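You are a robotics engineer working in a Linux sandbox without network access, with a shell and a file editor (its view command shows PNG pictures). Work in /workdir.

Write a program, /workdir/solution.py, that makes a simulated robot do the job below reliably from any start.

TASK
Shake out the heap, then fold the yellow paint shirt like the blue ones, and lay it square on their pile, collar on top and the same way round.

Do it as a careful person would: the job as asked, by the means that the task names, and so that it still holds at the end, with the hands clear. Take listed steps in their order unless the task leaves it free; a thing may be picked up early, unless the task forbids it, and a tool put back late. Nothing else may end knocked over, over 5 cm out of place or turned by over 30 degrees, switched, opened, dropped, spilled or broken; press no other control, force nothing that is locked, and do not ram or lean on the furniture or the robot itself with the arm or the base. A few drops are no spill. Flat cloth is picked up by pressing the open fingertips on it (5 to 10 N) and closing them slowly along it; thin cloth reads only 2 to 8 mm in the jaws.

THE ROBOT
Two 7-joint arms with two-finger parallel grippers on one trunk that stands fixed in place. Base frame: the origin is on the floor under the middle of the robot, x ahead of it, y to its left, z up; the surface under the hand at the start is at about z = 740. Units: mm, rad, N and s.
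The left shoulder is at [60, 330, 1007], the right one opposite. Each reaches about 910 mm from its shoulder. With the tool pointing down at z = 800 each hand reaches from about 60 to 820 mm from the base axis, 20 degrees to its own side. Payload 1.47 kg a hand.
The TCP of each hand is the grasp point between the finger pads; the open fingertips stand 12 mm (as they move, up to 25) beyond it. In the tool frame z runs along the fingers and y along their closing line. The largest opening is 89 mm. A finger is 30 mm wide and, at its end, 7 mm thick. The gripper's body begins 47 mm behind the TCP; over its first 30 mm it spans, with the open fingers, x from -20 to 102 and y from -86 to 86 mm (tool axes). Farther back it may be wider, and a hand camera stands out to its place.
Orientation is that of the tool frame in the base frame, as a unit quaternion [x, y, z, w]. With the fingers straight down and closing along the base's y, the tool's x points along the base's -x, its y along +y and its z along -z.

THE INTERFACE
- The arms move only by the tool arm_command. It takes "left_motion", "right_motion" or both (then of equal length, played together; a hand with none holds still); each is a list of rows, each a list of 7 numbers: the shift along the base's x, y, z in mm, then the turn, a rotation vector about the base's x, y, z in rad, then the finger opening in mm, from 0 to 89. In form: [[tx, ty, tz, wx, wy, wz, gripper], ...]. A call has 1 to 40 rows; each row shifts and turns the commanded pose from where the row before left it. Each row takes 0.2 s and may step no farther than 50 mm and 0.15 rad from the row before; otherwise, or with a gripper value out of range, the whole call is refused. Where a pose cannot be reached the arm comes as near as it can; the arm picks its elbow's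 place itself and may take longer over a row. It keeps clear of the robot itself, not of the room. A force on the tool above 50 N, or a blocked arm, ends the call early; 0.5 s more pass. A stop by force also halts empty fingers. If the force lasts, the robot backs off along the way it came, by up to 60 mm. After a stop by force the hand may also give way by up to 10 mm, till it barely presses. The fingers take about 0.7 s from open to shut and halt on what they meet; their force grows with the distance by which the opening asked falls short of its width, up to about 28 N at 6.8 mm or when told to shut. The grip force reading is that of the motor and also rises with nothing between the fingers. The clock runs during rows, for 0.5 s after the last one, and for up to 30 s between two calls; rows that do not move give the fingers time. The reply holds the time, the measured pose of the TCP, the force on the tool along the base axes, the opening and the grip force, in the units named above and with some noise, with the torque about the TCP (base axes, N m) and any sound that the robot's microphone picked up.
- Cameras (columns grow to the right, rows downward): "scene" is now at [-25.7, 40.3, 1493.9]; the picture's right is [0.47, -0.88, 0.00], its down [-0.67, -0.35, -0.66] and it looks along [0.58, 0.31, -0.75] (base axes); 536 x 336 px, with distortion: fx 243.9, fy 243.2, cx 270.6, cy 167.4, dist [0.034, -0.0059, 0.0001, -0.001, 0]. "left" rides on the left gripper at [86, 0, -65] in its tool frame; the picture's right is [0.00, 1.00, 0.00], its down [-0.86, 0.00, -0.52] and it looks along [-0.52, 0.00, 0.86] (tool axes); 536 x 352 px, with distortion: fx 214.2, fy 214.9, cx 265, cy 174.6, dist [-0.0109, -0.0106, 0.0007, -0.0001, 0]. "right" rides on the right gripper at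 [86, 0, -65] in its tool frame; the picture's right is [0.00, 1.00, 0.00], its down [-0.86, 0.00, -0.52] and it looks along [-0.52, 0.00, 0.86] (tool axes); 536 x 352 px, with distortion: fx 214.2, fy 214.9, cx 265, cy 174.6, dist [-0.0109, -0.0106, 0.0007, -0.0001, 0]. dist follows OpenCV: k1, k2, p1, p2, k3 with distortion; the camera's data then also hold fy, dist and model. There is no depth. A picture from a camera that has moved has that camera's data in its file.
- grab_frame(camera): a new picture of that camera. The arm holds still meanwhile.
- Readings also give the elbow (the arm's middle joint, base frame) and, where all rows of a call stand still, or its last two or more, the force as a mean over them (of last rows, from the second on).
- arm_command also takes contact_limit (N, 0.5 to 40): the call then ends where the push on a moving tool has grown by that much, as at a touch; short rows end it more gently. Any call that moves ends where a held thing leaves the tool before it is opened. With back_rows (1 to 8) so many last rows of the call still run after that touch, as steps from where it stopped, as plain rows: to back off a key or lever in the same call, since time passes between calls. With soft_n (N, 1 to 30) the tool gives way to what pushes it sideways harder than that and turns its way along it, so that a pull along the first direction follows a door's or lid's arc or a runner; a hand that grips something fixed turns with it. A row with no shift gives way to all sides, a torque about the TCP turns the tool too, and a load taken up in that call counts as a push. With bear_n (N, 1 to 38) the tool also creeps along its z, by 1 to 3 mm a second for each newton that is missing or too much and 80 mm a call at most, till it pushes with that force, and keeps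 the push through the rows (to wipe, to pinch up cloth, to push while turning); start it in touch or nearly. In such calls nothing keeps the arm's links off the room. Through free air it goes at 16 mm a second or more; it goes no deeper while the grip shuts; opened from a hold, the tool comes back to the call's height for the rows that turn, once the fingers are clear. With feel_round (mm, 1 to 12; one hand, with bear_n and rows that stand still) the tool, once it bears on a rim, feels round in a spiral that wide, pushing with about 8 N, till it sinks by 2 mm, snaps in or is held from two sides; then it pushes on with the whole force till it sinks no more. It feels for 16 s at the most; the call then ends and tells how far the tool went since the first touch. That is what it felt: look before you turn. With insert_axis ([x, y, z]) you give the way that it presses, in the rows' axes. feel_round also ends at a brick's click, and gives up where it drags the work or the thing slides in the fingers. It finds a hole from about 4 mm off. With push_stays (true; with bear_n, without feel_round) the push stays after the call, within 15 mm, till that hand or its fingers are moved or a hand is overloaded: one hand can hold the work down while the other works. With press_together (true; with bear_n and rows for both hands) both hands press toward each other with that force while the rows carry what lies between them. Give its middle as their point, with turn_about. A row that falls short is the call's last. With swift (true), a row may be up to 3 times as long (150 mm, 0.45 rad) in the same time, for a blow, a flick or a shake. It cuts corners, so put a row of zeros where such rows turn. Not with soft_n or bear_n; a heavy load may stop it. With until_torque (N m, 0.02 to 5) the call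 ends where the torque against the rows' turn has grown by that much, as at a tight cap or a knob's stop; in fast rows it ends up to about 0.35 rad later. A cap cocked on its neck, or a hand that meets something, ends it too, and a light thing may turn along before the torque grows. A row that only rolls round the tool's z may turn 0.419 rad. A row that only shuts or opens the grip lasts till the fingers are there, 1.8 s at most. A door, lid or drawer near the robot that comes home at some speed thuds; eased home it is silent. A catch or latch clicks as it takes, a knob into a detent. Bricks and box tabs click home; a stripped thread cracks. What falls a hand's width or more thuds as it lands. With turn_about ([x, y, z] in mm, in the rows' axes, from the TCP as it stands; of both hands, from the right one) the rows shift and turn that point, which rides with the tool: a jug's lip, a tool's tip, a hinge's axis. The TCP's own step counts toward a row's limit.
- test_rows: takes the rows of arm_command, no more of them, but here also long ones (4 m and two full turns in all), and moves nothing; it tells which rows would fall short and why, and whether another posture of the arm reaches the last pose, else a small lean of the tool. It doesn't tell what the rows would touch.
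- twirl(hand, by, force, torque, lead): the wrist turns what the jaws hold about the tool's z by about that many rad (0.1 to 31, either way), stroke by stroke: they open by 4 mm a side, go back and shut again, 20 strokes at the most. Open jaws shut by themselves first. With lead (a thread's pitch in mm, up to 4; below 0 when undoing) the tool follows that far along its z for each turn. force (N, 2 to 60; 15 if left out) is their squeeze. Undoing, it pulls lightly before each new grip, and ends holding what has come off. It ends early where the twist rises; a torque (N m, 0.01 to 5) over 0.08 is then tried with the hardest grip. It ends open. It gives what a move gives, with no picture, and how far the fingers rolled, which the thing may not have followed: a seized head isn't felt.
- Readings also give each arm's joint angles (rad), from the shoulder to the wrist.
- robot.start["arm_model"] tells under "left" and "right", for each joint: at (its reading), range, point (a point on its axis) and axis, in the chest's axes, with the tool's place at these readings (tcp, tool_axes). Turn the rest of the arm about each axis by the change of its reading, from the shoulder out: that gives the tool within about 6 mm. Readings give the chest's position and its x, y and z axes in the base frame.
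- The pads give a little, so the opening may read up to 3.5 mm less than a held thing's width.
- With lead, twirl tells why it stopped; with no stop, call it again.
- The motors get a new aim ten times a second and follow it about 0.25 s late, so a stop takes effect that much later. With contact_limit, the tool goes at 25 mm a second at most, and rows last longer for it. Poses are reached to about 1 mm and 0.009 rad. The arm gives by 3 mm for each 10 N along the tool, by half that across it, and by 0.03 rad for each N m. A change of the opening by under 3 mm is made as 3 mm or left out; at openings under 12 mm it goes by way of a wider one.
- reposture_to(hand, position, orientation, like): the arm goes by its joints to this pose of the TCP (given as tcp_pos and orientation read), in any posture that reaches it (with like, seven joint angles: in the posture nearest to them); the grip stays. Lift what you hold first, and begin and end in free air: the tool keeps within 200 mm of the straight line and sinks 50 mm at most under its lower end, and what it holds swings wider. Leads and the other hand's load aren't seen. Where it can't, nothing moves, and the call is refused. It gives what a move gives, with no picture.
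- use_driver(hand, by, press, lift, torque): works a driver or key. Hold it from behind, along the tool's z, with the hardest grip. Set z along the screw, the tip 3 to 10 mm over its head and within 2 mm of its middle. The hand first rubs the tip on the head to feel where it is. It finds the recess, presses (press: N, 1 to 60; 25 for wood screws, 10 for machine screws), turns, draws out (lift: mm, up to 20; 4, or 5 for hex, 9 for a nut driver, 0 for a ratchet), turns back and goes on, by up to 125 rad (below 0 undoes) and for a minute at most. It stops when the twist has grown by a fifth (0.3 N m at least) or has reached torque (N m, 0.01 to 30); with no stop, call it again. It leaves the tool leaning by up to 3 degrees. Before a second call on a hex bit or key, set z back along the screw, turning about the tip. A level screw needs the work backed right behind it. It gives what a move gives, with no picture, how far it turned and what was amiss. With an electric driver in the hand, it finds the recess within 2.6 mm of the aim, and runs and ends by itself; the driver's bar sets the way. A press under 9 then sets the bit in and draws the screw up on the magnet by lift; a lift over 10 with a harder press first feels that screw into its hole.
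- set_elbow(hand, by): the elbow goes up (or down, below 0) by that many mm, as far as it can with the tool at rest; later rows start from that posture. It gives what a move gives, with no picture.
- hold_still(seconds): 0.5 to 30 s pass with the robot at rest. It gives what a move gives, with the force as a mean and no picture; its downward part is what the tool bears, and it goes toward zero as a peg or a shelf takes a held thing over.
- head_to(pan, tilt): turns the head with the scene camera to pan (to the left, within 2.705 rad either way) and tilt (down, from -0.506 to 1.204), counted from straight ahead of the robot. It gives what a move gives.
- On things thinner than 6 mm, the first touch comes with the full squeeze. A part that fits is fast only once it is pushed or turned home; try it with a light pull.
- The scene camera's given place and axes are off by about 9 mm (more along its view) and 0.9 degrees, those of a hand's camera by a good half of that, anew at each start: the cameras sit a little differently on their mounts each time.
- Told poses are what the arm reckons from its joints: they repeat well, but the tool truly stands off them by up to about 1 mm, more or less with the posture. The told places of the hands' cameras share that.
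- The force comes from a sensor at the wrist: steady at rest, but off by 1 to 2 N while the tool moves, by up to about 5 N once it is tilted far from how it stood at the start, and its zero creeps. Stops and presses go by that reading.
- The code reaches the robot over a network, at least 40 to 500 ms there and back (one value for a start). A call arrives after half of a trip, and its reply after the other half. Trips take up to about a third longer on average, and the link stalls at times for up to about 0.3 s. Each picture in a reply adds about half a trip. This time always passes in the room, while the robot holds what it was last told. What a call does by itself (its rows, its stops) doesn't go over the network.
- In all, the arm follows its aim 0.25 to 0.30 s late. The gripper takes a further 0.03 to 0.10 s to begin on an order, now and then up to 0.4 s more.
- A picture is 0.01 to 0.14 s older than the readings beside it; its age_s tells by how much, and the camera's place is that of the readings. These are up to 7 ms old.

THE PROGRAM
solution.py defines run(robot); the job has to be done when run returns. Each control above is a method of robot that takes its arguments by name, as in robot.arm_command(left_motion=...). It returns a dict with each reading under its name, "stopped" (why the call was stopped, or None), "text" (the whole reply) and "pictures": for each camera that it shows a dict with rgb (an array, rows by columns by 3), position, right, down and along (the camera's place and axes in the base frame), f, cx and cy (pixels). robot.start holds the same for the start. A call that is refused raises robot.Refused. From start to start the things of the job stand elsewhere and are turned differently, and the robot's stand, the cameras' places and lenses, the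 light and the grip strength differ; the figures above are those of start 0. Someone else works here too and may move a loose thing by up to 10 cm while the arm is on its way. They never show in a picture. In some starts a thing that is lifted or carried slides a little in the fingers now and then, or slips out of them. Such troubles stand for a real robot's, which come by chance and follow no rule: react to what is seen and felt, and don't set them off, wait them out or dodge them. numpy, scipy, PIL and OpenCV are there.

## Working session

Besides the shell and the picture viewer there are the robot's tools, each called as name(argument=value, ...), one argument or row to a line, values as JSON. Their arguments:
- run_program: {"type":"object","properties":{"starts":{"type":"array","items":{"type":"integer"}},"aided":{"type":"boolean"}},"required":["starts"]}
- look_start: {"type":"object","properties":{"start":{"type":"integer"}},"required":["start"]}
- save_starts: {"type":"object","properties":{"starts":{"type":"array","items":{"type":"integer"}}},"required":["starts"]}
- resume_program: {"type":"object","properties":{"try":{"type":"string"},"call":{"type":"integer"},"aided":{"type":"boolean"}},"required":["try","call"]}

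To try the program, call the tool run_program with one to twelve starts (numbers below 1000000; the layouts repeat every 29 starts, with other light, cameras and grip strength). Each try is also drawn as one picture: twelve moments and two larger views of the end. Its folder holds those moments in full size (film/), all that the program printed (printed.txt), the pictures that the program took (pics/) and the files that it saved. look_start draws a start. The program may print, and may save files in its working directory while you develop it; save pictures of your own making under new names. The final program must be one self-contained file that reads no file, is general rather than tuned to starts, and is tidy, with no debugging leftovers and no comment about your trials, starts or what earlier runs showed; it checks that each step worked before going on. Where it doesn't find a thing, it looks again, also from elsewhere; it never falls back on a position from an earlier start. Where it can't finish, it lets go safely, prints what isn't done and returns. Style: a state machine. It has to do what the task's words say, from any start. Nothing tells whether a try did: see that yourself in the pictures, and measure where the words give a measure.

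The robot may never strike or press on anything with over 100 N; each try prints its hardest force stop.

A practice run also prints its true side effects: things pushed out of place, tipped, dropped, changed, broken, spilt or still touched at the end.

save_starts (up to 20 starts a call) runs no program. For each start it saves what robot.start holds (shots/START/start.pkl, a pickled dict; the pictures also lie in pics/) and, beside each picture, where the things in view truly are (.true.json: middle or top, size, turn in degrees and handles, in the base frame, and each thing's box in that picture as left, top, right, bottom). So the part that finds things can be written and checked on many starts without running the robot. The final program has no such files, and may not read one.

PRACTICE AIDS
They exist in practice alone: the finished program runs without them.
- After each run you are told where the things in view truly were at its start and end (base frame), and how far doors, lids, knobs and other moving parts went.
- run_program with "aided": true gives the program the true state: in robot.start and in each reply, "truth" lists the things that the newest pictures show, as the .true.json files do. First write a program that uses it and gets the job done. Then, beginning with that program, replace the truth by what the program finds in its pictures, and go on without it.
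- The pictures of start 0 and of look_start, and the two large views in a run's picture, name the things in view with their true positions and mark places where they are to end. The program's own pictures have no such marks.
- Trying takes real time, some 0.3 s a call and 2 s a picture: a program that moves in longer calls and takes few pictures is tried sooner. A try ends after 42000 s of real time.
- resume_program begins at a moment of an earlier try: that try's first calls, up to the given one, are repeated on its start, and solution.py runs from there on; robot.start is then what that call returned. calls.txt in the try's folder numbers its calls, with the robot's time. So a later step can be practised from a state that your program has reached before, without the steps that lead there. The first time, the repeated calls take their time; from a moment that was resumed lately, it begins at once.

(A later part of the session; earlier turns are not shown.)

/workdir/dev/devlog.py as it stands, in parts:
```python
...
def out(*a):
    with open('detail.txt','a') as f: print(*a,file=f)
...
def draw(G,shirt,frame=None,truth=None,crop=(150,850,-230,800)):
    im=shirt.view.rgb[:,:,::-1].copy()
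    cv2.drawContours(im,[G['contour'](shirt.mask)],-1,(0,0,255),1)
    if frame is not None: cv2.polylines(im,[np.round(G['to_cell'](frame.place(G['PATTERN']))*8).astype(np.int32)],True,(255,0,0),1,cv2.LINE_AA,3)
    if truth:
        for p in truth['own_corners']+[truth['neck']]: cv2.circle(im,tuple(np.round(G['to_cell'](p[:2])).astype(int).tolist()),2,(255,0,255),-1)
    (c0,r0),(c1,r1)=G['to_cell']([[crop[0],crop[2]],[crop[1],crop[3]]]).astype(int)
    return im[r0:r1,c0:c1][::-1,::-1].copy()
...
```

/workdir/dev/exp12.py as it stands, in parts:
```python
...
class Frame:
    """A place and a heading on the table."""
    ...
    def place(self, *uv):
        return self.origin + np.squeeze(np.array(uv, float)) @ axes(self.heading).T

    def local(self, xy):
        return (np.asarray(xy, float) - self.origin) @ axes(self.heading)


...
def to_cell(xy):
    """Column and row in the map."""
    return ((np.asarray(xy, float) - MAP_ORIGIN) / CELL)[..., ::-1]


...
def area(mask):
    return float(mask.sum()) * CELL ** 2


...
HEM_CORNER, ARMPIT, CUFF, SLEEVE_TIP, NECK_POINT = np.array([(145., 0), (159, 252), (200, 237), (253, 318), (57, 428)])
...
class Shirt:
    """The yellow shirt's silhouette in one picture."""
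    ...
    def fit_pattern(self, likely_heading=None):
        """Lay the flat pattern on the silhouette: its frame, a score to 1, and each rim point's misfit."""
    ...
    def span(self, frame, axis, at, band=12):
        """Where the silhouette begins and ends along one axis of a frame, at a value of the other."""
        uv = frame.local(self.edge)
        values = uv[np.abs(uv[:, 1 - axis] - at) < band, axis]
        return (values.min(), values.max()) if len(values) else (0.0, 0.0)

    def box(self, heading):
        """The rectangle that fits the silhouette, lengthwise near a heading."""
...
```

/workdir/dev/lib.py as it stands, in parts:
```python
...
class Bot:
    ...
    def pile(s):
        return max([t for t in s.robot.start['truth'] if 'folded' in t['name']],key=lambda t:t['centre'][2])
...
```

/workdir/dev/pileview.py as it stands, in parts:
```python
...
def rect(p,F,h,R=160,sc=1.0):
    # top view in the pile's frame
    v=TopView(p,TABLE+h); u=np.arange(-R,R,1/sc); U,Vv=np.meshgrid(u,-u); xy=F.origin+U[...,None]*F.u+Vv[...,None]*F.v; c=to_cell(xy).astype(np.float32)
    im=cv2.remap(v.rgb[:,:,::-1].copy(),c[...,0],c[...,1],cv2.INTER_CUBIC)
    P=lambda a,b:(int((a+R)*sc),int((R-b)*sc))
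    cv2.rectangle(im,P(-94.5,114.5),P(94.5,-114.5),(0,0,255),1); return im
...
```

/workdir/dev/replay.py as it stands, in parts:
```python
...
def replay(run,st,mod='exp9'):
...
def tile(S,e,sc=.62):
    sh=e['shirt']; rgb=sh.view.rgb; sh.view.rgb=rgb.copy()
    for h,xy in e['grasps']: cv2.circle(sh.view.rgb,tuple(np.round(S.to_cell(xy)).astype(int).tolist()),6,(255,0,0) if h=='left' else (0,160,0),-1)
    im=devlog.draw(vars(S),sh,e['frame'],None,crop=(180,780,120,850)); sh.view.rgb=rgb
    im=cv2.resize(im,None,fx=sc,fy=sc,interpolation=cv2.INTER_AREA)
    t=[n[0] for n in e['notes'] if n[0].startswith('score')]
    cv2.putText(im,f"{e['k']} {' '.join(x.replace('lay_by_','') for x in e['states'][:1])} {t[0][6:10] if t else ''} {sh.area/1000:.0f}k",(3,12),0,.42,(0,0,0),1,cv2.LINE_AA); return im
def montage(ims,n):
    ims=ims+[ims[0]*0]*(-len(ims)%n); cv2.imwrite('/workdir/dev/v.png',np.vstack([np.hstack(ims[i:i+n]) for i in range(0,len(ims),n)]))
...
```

View /workdir/dev/v.png

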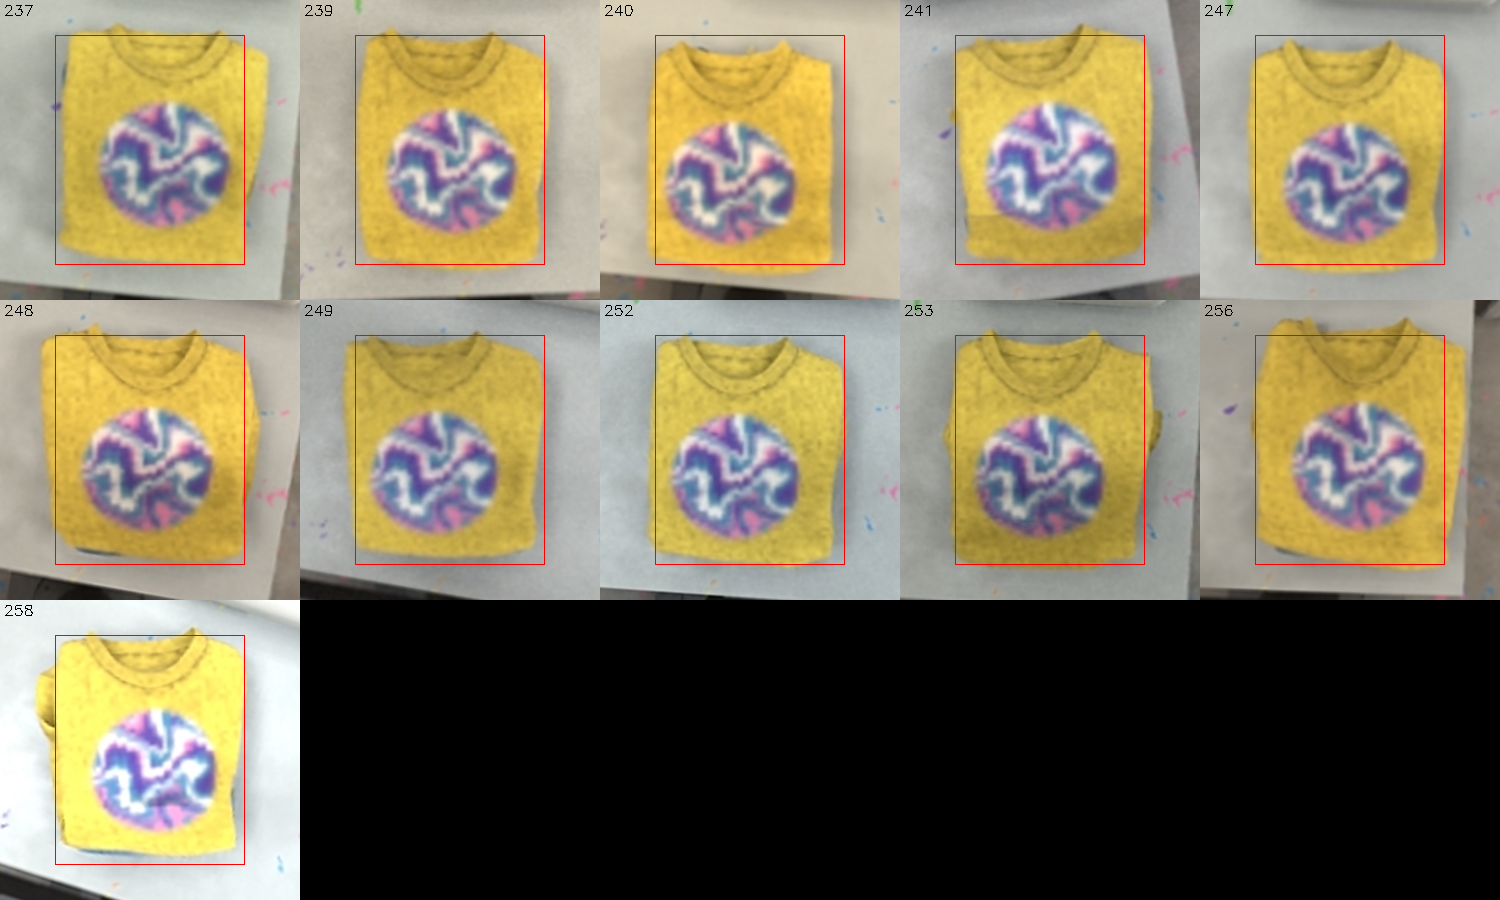

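View /workdir/runs/019_start258/film.png

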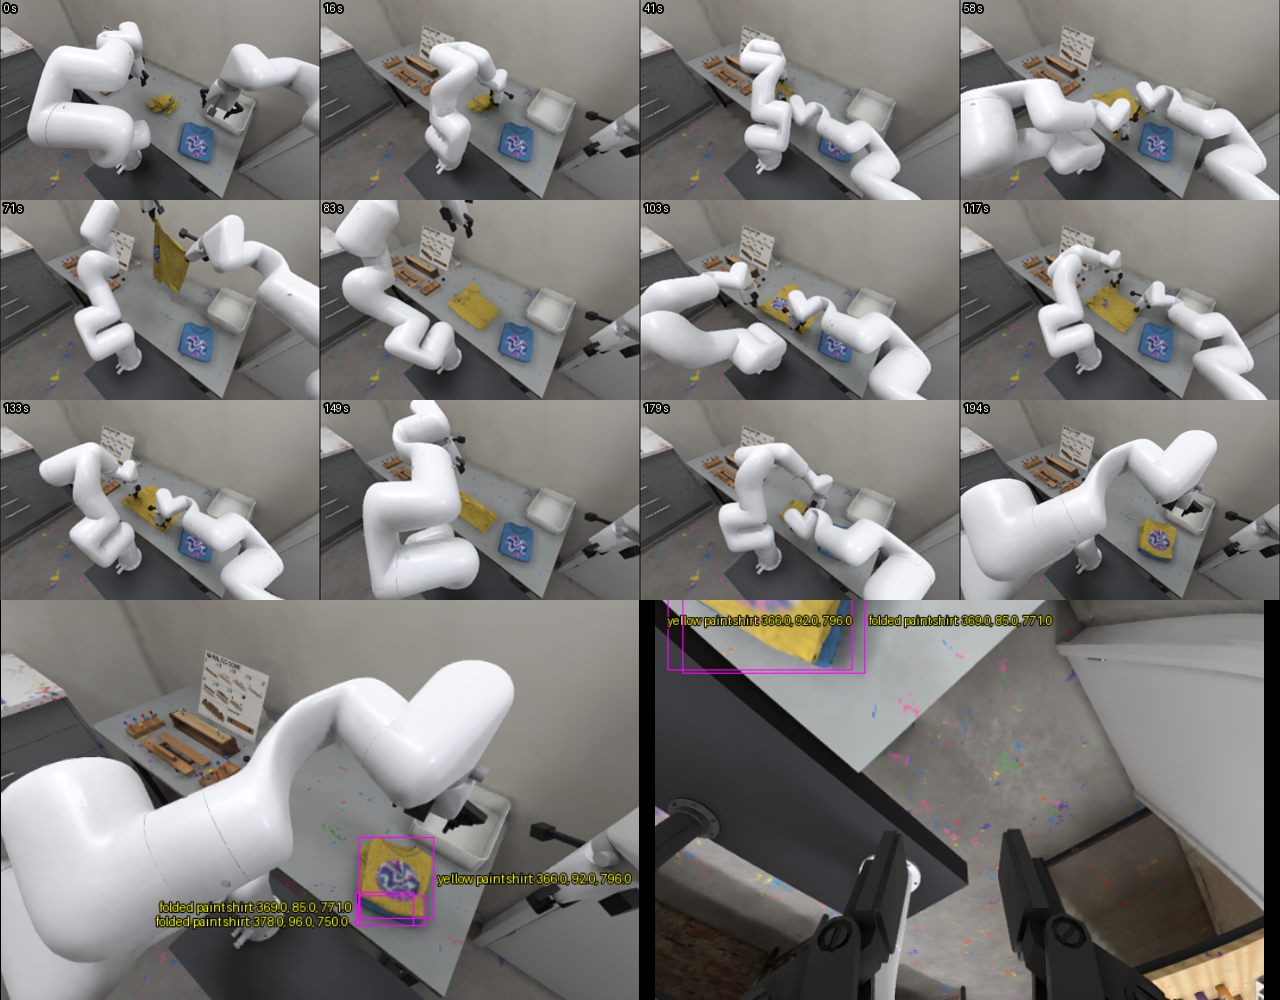

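```bash
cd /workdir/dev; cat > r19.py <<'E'
import replay,pickle,sys,numpy as np
from multiprocessing import Pool
ab=dict(shake_out='O',shake='',lay_by_ends='e',lay_by_side='s',fold_far_side='F',fold_in_half='',stack='H',inspect='P',start_over='!',pick_up='u',give_up='X')
def work(st):
    S,J,log=replay.replay('019',st,'exp12'); out=[]; seq=[]
    for e in log:
        if 'shirt' not in e: continue
        n=[a for a in e['notes'] if a[0].split()[0] in('score','strip','parcel','stacked')][0]
        grip=[a[1] for a in e['notes'] if a[0]=='grip']
        out.append(dict(st=st,k=e['k'],kind=n[0].split()[0],text=' '.join(map(str,n)),pic=e['pic'],states=e['states'],grasps=e['grasps'],lays=e['lays'],grip=grip[0] if grip else 0,frame=e['frame'] and (e['frame'].origin,e['frame'].heading),pile=(J.table.pile.origin,J.table.pile.heading),notes=e['notes']))
        c=out[-1]; t=''.join(ab.get(x,'') for x in e['states'])
        if c['grip']==178: t=t.replace('s','S')
        if c['kind']=='score' and c['lays'][-1:]==['lay_by_side']: t=('^' if int(n[0].split()[5])>30 else '_')+('*' if 'FLAT' in c['text'] else '')+t
        seq.append(t)
    print(st,' '.join(seq),flush=True); return out
if __name__=='__main__':
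    with Pool(2) as p: R=sum(p.map(work,[246,241,249,248,237,239,240,247,252,253,256,258],1),[])
    pickle.dump(R,open('r19.pkl','wb'))
E
time python r19.py
```

```text
241 e s ^S _*F H P !Ou e s _s _s _s ^S _s _S _s ^O e e s _O e e e s _s ^*S _*F H P 
246 e e O e O O e e e O e e O O e e s _s ^e s _s ^S _s ^S _s _O s ^S _e e s ^S _s _S _s _S _O s _s _e e O e X
249 e s ^*S _*F H P !Ou e e e O e e O e O e e e e O O e e s _s ^S _*F H P 
237 e e O e s _s _s _*F H P 
248 e s ^s _s ^*S _*F H P !Ou e e e s _s ^e e O e e e s ^S _*F H P 
239 e s ^s _s ^S _*F H P 
240 e s ^*S _*F H P 
247 e s ^s _*F H P 
252 e s ^s _s ^*S _*F H P 
253 e e e e s ^S _*F H P 
256 e s ^*S _s ^*S _s ^S _*F H P 
258 e s _s ^s _*F H P 
real	1m4.096s
user	2m3.333s
sys	0m2.645s
```

```bash
cd /workdir/dev && cat > v19.py <<'E'
import pickle,sys,numpy as np,cv2, main as S, replay
R=pickle.load(open('r19.pkl','rb')); ims=[]
for a in sys.argv[3:]:
    st,ks=a.split(':'); K=[]
    for p in ks.split(','): lo,hi=(p.split('-')*2)[:2]; K+=range(int(lo),int(hi)+1)
    for c in R:
        if c['st']==int(st) and c['k'] in K:
            e=dict(c,shirt=S.Shirt(c['pic']),frame=c['frame'] and S.Frame(*c['frame'])); ims.append(replay.tile(S,e,float(sys.argv[2])))
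replay.montage(ims,int(sys.argv[1]))
E
python v19.py 8 .55 246:1-48
```

```text
(no output)
```

View /workdir/dev/v.png

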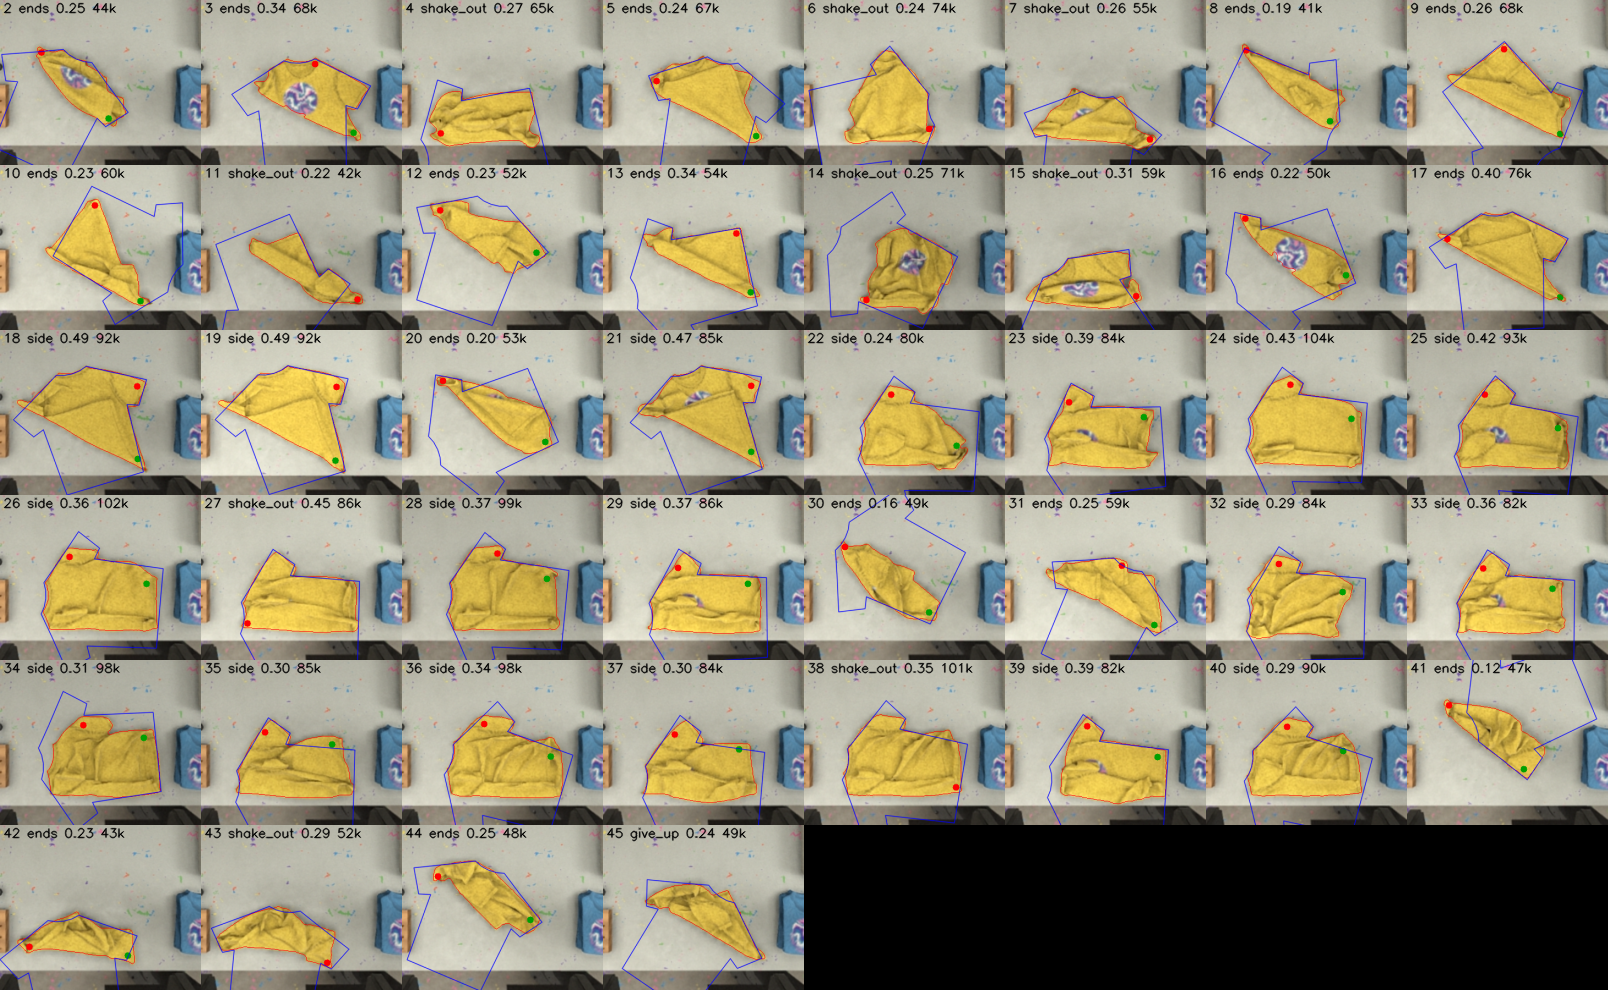

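```bash
cd /workdir/dev && python - <<'E'
import pickle,numpy as np,cv2, main as S, devlog
R=pickle.load(open('r19.pkl','rb')); ims=[]
for c in R:
    if c['st']==246 and c['k'] in (22,23,24,25,26,27,28,29):
        sh=S.Shirt(c['pic']); f=S.Frame(*c['frame']); sh.view.rgb=sh.view.rgb.copy()
        for h,xy in c['grasps']: cv2.circle(sh.view.rgb,tuple(np.round(S.to_cell(xy)).astype(int).tolist()),3,(255,0,0) if h=='left' else (0,160,0),-1)
        im=devlog.draw(vars(S),sh,f,None,crop=(240,700,180,760)); im=cv2.resize(im,None,fx=1.38,fy=1.38,interpolation=cv2.INTER_CUBIC); cv2.putText(im,str(c['k']),(3,14),0,.5,(0,0,0)); ims.append(im)
        print(c['k'],[n[1:] for n in c['notes'] if n[0]=='shares'],f.origin.round(),[(h,f.local(xy).round()) for h,xy in c['grasps']])
cv2.imwrite('v.png',np.vstack([np.hstack(ims[:4]),np.hstack(ims[4:])]))
E
```

```text
22 [(array([0.  , 0.22, 1.  , 0.95]), 'near', array([34., 76., 65., 72., 74.]))] [337. 222.] [('left', array([185., 323.])), ('right', array([16., 74.]))]
23 [(array([0.  , 0.74, 1.  , 0.95]), 'near', array([58., 71., 63., 49., 37.]))] [355. 274.] [('left', array([184., 330.])), ('right', array([111.,  63.]))]
24 [(array([0.79, 0.7 , 1.  , 1.  ]), 'near', array([ 92.,  93.,  96.,  99., 101.]))] [368. 273.] [('left', array([192., 284.])), ('right', array([85., 53.]))]
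25 [(array([0.26, 0.61, 1.  , 1.  ]), 'near', array([51., 62., 68., 75., 89.]))] [319. 246.] [('left', array([181., 347.])), ('right', array([94., 66.]))]
26 [(array([0.74, 0.57, 1.  , 1.  ]), 'near', array([ 87.,  93.,  97., 103., 109.]))] [367. 268.] [('left', array([159., 343.])), ('right', array([85., 55.]))]
27 [(array([0.84, 1.  , 1.  , 0.89]), 'near', array([39., 45., 44., 38., 36.]))] [320. 276.] [('left', array([-19., 404.]))]
28 [(array([0.16, 0.65, 1.  , 1.  ]), 'near', array([ 75.,  86.,  95., 101., 110.]))] [360. 256.] [('left', array([181., 265.])), ('right', array([106.,  77.]))]
29 [(array([0.  , 0.74, 1.  , 0.95]), 'near', array([53., 56., 53., 48., 42.]))] [333. 253.] [('left', array([184., 321.])), ('right', array([123.,  68.]))]
```

View /workdir/dev/v.png

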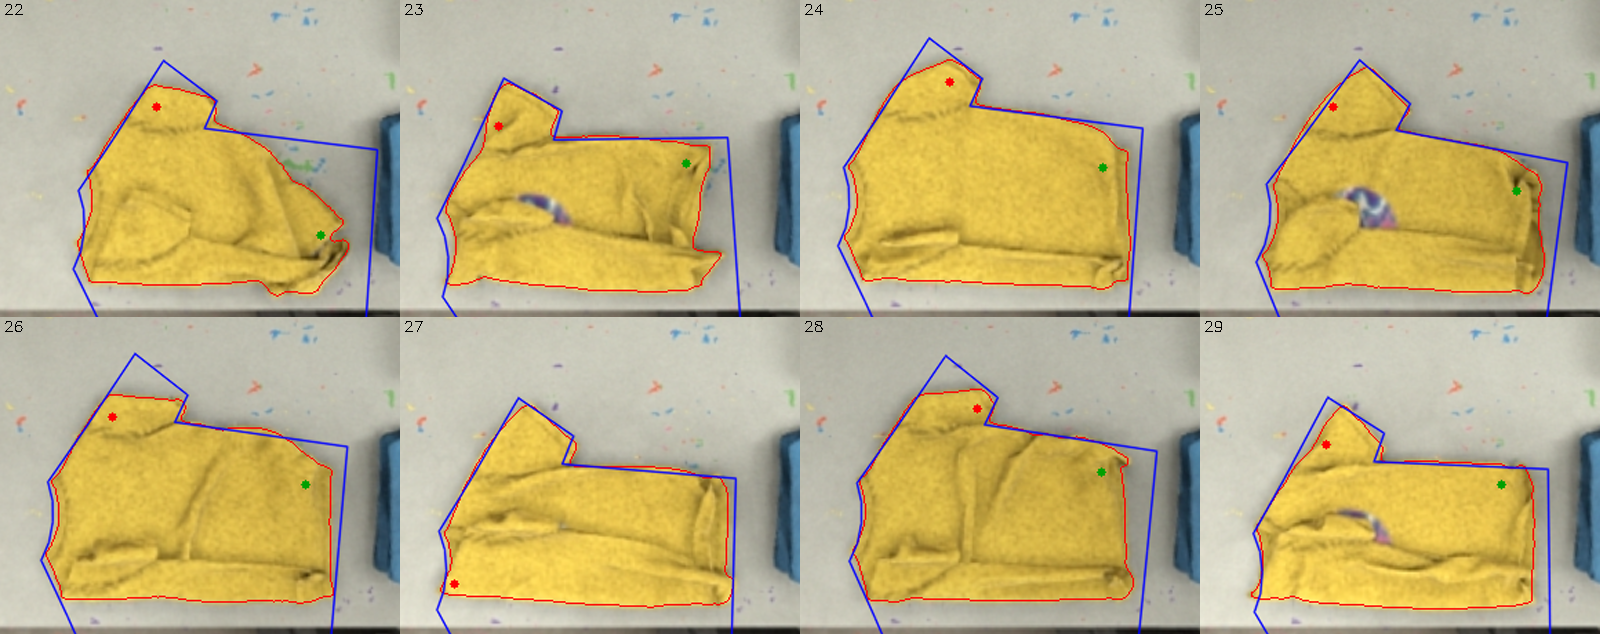

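```bash
cd /workdir/dev && python - <<'E'
import pickle,numpy as np,cv2, main as S, devlog
from pileview import rect
R=pickle.load(open('r19.pkl','rb')); rows=[]
for i,c in enumerate(R):
    if c['kind']!='stacked': continue
    laid,strip,parcel=R[i-3:i]; f=S.Frame(*laid['frame']); sh=S.Shirt(laid['pic'])
    near=np.round([-sh.span(f,0,l)[0] for l in (40,220,360)]).astype(int)
    print(c['st'],c['k'],laid['text'][:10],near,'|',strip['text'][6:].replace(' x ','x').replace('.0','')[:24],[int(b-a) for a,b in strip['notes'][0][1]],'|',parcel['text'][7:25],'|',c['text'][8:].replace('.','')[:72])
    if (c['st'],c['k']) in ((258,9),(258,8),(258,10)) or c['st'] in (258,) or (c['st'] in (241,248,249) and c['k']<12):
        P=S.Frame(*c['pile']); ims=[]
        for x in (laid,strip,parcel):
            t=S.Shirt(x['pic'],S.TABLE+8); m=t.edge.mean(0); im=devlog.draw(vars(S),t,None,None,crop=(m[0]-170,m[0]+180,m[1]-240,m[1]+240)); ims.append(cv2.resize(im,(411,300),interpolation=cv2.INTER_CUBIC))
        ims.append(rect(c['pic'],P,54,R=150,sc=1.0)); cv2.putText(ims[0],str(c['st']),(3,14),0,.5,(0,0,0)); rows.append(np.hstack(ims))
cv2.imwrite('v.png',np.vstack(rows))
E
```

```text
241 8 score 0.47 [ 95  99 106] | 182x430 bulge 10 fill 0. [172, 185, 182, 182, 181] | 196 x 224 bulge 7  | 220 x 242 bulge 11 fill 091 edges [-29  -2  21  11] askew 1 blue 0 ink 6
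241 33 score 0.54 [107 104 104] | 172x431 bulge 18 fill 0. [167, 174, 173, 172, 183] | 178 x 224 bulge 5  | 187 x 234 bulge 7 fill 094 edges [-6 -4  2  4] askew 3 blue 0 ink 6356 T
249 8 score 0.48 [105  98  90] | 174x428 bulge 6 fill 0.9 [167, 173, 177, 176, 171] | 174 x 210 bulge 3  | 187 x 225 bulge 14 fill 096 edges [-24   0  -0  -1] askew 4 blue 0 ink 5
249 33 score 0.46 [100 100  99] | 172x423 bulge 10 fill 0. [162, 170, 173, 175, 181] | 176 x 212 bulge 2  | 187 x 220 bulge 6 fill 095 edges [-9  4  0 -4] askew 0 blue 0 ink 6152 T
248 10 score 0.44 [97 94 82] | 163x427 bulge 5 fill 0.9 [157, 155, 166, 167, 165] | 167 x 213 bulge 4  | 171 x 227 bulge 12 fill 096 edges [ 9  3 10  4] askew 3 blue 336 ink 635
248 28 score 0.55 [107 103  97] | 176x424 bulge 5 fill 0.9 [174, 175, 178, 178, 180] | 188 x 211 bulge 3  | 207 x 230 bulge 5 fill 092 edges [-13   2  14   6] askew 1 blue 0 ink 62
237 12 score 0.58 [ 93  90 103] | 176x430 bulge 10 fill 0. [166, 174, 178, 181, 188] | 182 x 219 bulge 4  | 190 x 231 bulge 5 fill 098 edges [ 3 -0 18  7] askew 5 blue 0 ink 6248 T
239 10 score 0.48 [73 91 98] | 172x423 bulge 8 fill 0.9 [155, 171, 172, 181, 179] | 178 x 219 bulge 4  | 183 x 233 bulge 4 fill 095 edges [ 5 -5  6  3] askew 2 blue 0 ink 6288 T
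240 8 score 0.56 [ 98 101 100] | 174x427 bulge 7 fill 0.9 [180, 182, 175, 173, 169] | 174 x 216 bulge 10 | 180 x 226 bulge 2 fill 095 edges [-2 -5 -8 -5] askew 1 blue 0 ink 5984 T
247 8 score 0.56 [87 89 93] | 172x424 bulge 5 fill 0.9 [164, 171, 173, 181, 182] | 178 x 220 bulge 12 | 186 x 226 bulge 5 fill 096 edges [-3 -5  5 -6] askew 2 blue 0 ink 5924 T
252 10 score 0.56 [ 99 103 102] | 177x425 bulge 7 fill 0.9 [165, 176, 179, 179, 178] | 181 x 211 bulge 4  | 186 x 222 bulge 4 fill 096 edges [-3 -0  3 -3] askew 4 blue 0 ink 6084 T
253 11 score 0.56 [ 96 103 103] | 166x433 bulge 9 fill 10  [161, 163, 167, 177, 178] | 176 x 222 bulge 2  | 194 x 237 bulge 9 fill 093 edges [-8 -6 17 -0] askew 4 blue 0 ink 5992 T
256 12 score 0.44 [ 92 104 110] | 182x436 bulge 7 fill 0.9 [166, 181, 184, 184, 188] | 185 x 225 bulge 3  | 202 x 243 bulge 5 fill 094 edges [-10  -2  12  16] askew 1 blue 0 ink 66
258 9 score 0.44 [82 80 82] | 171x419 bulge 5 fill 0.9 [169, 168, 172, 176, 175] | 172 x 209 bulge 3  | 186 x 219 bulge 11 fill 096 edges [-16   6   2  -1] askew 1 blue 0 ink 5
```

View /workdir/dev/v.png

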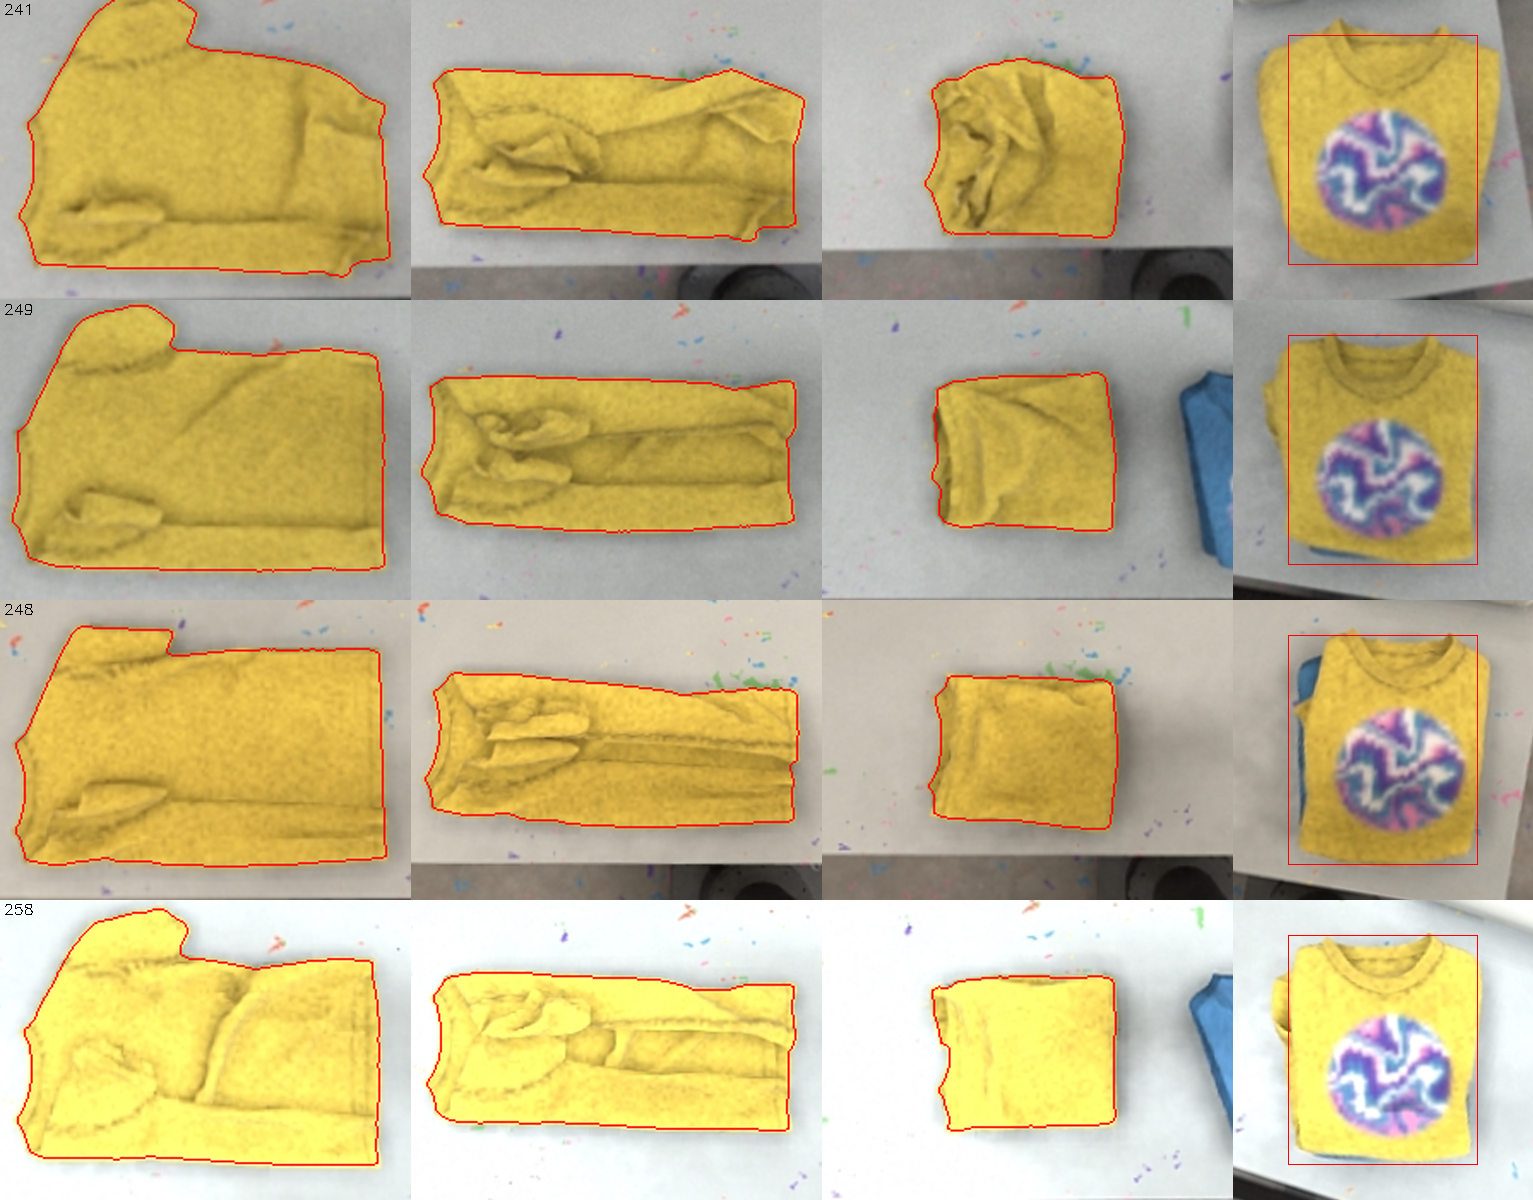

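```bash
cd /workdir/dev && python v19.py 8 .55 249:10-29 248:12-24 241:10-12,20-27 253:2-5 237:2-5
```

```text
(no output)
```

View /workdir/dev/v.png

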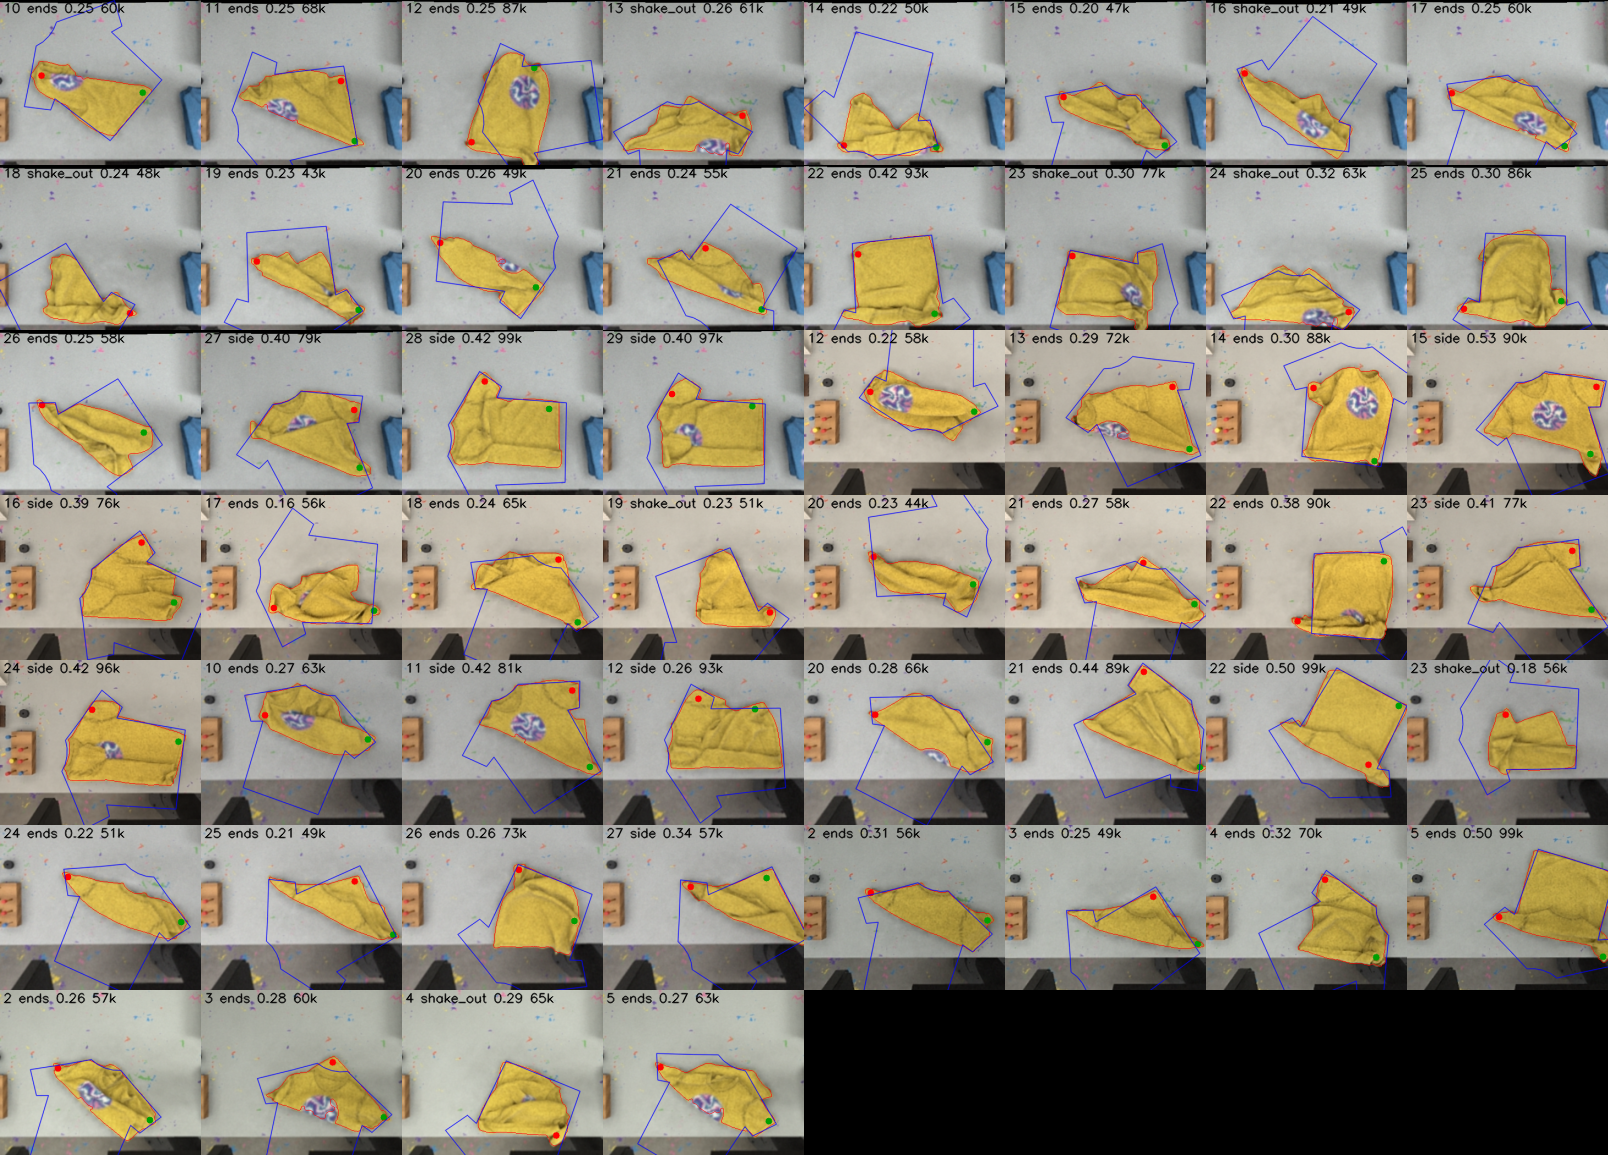

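```bash
cd /workdir/dev && python - <<'E'
import pickle,numpy as np,cv2, main as S, devlog
R=pickle.load(open('r19.pkl','rb')); ims=[]
want={241:(4,12,13,14,15,16,17,18,19),256:(5,7),237:(7,8),239:(5,),252:(5,),248:(5,),246:(34,36,38,40),258:(4,)}
for c in R:
    if c['k'] in want.get(c['st'],()):
        sh=S.Shirt(c['pic']); f=S.Frame(*c['frame']); sh.view.rgb=sh.view.rgb.copy(); m=f.place(60,210)
        for h,xy in c['grasps']: cv2.circle(sh.view.rgb,tuple(np.round(S.to_cell(xy)).astype(int).tolist()),3,(255,0,0) if h=='left' else (0,160,0),-1)
        im=devlog.draw(vars(S),sh,f,None,crop=(m[0]-200,m[0]+210,m[1]-250,m[1]+250)); im=cv2.resize(im,(266,218),interpolation=cv2.INTER_CUBIC); cv2.putText(im,f"{c['st']}:{c['k']} {c['grip']}",(3,14),0,.45,(0,0,0)); ims.append(im)
        if c['st']!=246 and S.area(sh.ink)<30: n=[n for n in c['notes'] if n[0]=='shares'][0]; print(c['st'],c['k'],n[1],n[3])
ims+=[ims[0]*0]*(-len(ims)%6); cv2.imwrite('v.png',np.vstack([np.hstack(ims[i:i+6]) for i in range(0,len(ims),6)]))
E
```

```text
241 12 [0.68 0.43 0.5  0.63] [73. 66. 58. 53. 52.]
241 13 [0.79 0.39 1.   0.84] [50. 45. 39. 34. 27.]
241 14 [0.53 0.39 0.9  1.  ] [49. 61. 71. 81. 96.]
241 16 [0.74 0.39 1.   1.  ] [ 66.  85.  96. 103. 113.]
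241 17 [0.   0.61 1.   0.74] [-0. 73. 70. 46. 27.]
241 18 [0.84 0.52 1.   0.89] [46. 56. 64. 65. 67.]
248 5 [1.  1.  0.5 0. ] [107.  97.  84.  73.  75.]
237 7 [1.  1.  0.8 0. ] [ 125.  106.   96.   83. -155.]
237 8 [1.  1.  0.8 0. ] [113. 101.  82.  67.  62.]
239 5 [0.89 0.57 0.5  0.  ] [71. 74. 76. 78. 82.]
252 5 [1.  1.  0.8 0. ] [93. 91. 88. 84. 95.]
256 5 [1. 1. 1. 1.] [108. 108. 111. 110. 112.]
256 7 [1. 1. 1. 1.] [109. 113. 111. 108. 107.]
258 4 [1.  1.  0.6 0. ] [82. 83. 82. 77. -0.]
```

View /workdir/dev/v.png

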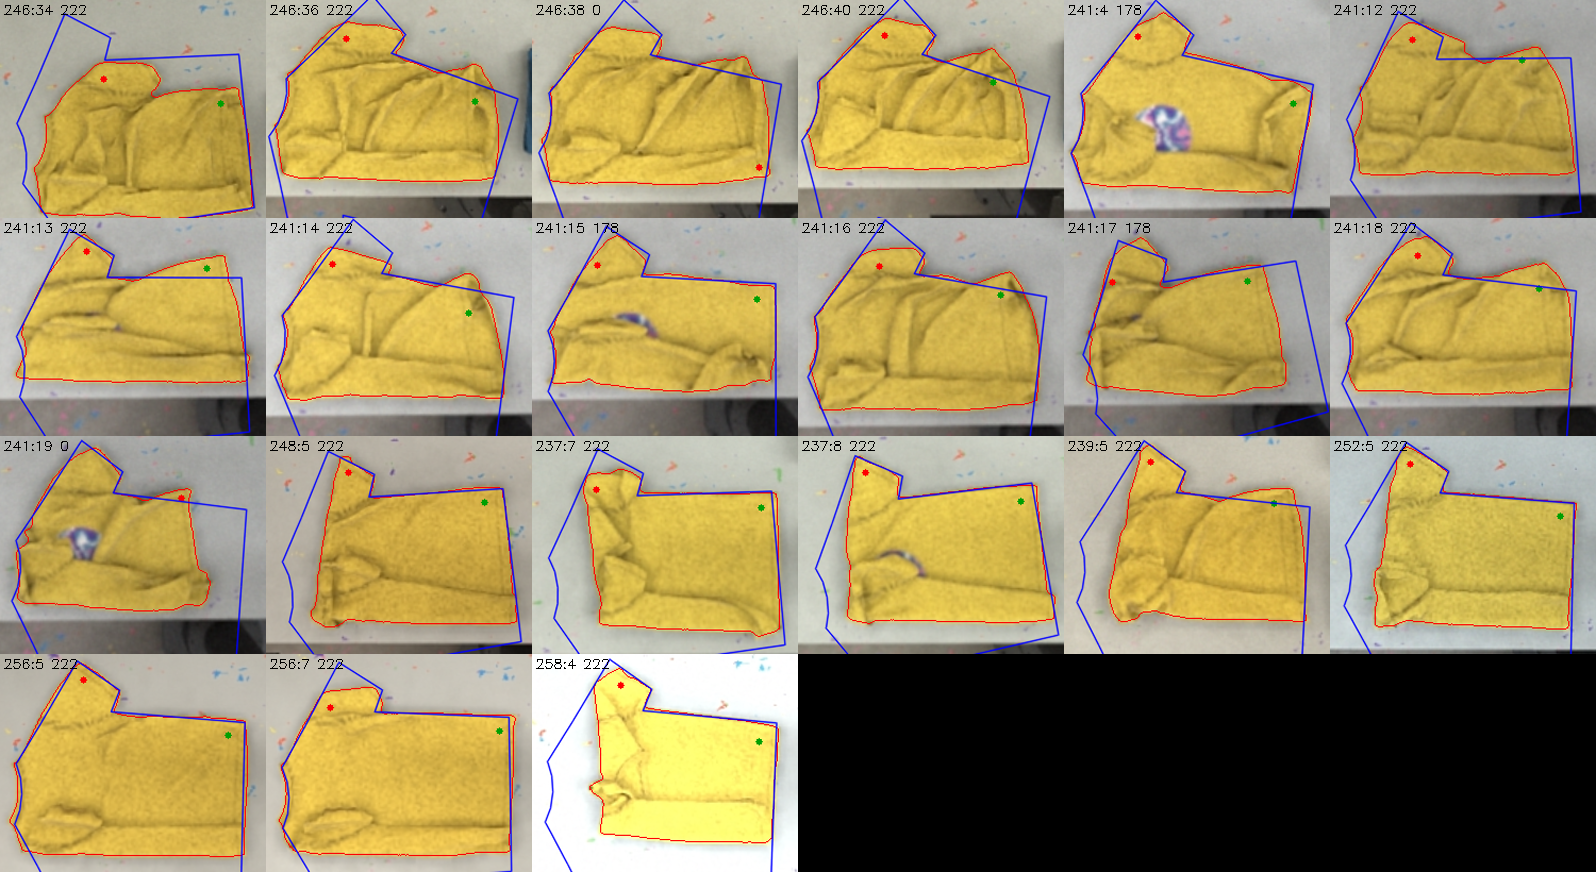

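```bash
cd /workdir/dev && cat > tab.py <<'E'
import pickle,numpy as np,cv2, main as S
from scipy.ndimage import white_tophat
from pileview import rect
A=[c for c in pickle.load(open('eg.pkl','rb')) if 'stacked' in c]; R=pickle.load(open('r19.pkl','rb'))
A+=[dict(id=f"{c['st']}:{c['k']}",laid=R[i-3]['pic'],stacked=c['pic'],pile=c['pile']) for i,c in enumerate(R) if c['kind']=='stacked']
out=[]
for c in A:
    P=S.Frame(*c['pile']); t=S.Shirt(c['stacked'],S.TABLE+54); b=t.box(P.heading); o=P.local(t.edge)
    lv=np.arange(o[:,1].min()+2,o[:,1].max(),4); sp=np.array([t.span(P,0,l,3) for l in lv])*[-1,1]
    th=[white_tophat(sp[:,k],n).max() for n in (19,25) for k in (0,1)]
    sh=S.Shirt(c['laid']); f,sc,_=sh.fit_pattern(S.LAID_HEADING); hc=f.place(S.HEM_CORNER)
    e=f.local(sh.edge); cut=(S.HEM_CORNER@[1,-1]-(e@[1,-1]).max())/2**.5
    out.append((max(th[2:]),c['id'],np.round(th),b.bulge,cut,rect(c['stacked'],P,54,R=140,sc=.7)))
out.sort(key=lambda x:-x[0]); ims=[]
for m,i,th,bu,cut,im in out:
    if len(ims)<24: cv2.putText(im,f'{i} t{m:.0f} b{bu:.0f}',(2,11),0,.4,(0,0,0)); ims.append(im)
print([(i,int(round(cut))) for m,i,th,bu,cut,im in sorted(out,key=lambda x:-x[4])[:12]]); print([(i,th.astype(int).tolist()) for m,i,th,*_ in out[:14]]); print(len(out))
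cv2.imwrite('v.png',np.vstack([np.hstack(ims[i:i+8]) for i in range(0,24,8)]))
E
python tab.py
```

```text
[('241:8', 34), ('135:16', 11), ('144:7', 11), ('119:5', 10), ('127:32', 9), ('130:9', 8), ('211:10', 7), ('188:10', 7), ('120:5', 7), ('120:35', 7), ('181:10', 7), ('129:5', 7)]
[('249:8', [14, 5, 18, 6]), ('258:9', [13, 5, 15, 7]), ('130:9', [7, 4, 15, 6]), ('120:5', [12, 5, 14, 8]), ('145:7', [5, 8, 6, 13]), ('156:18', [9, 3, 12, 4]), ('118:5', [10, 4, 12, 6]), ('253:11', [8, 11, 9, 12]), ('248:10', [11, 6, 12, 7]), ('146:7', [6, 7, 11, 10]), ('174:10', [9, 4, 11, 4]), ('127:6', [8, 4, 10, 4]), ('122:5', [4, 6, 4, 10]), ('241:8', [7, 5, 10, 8])]
42
```

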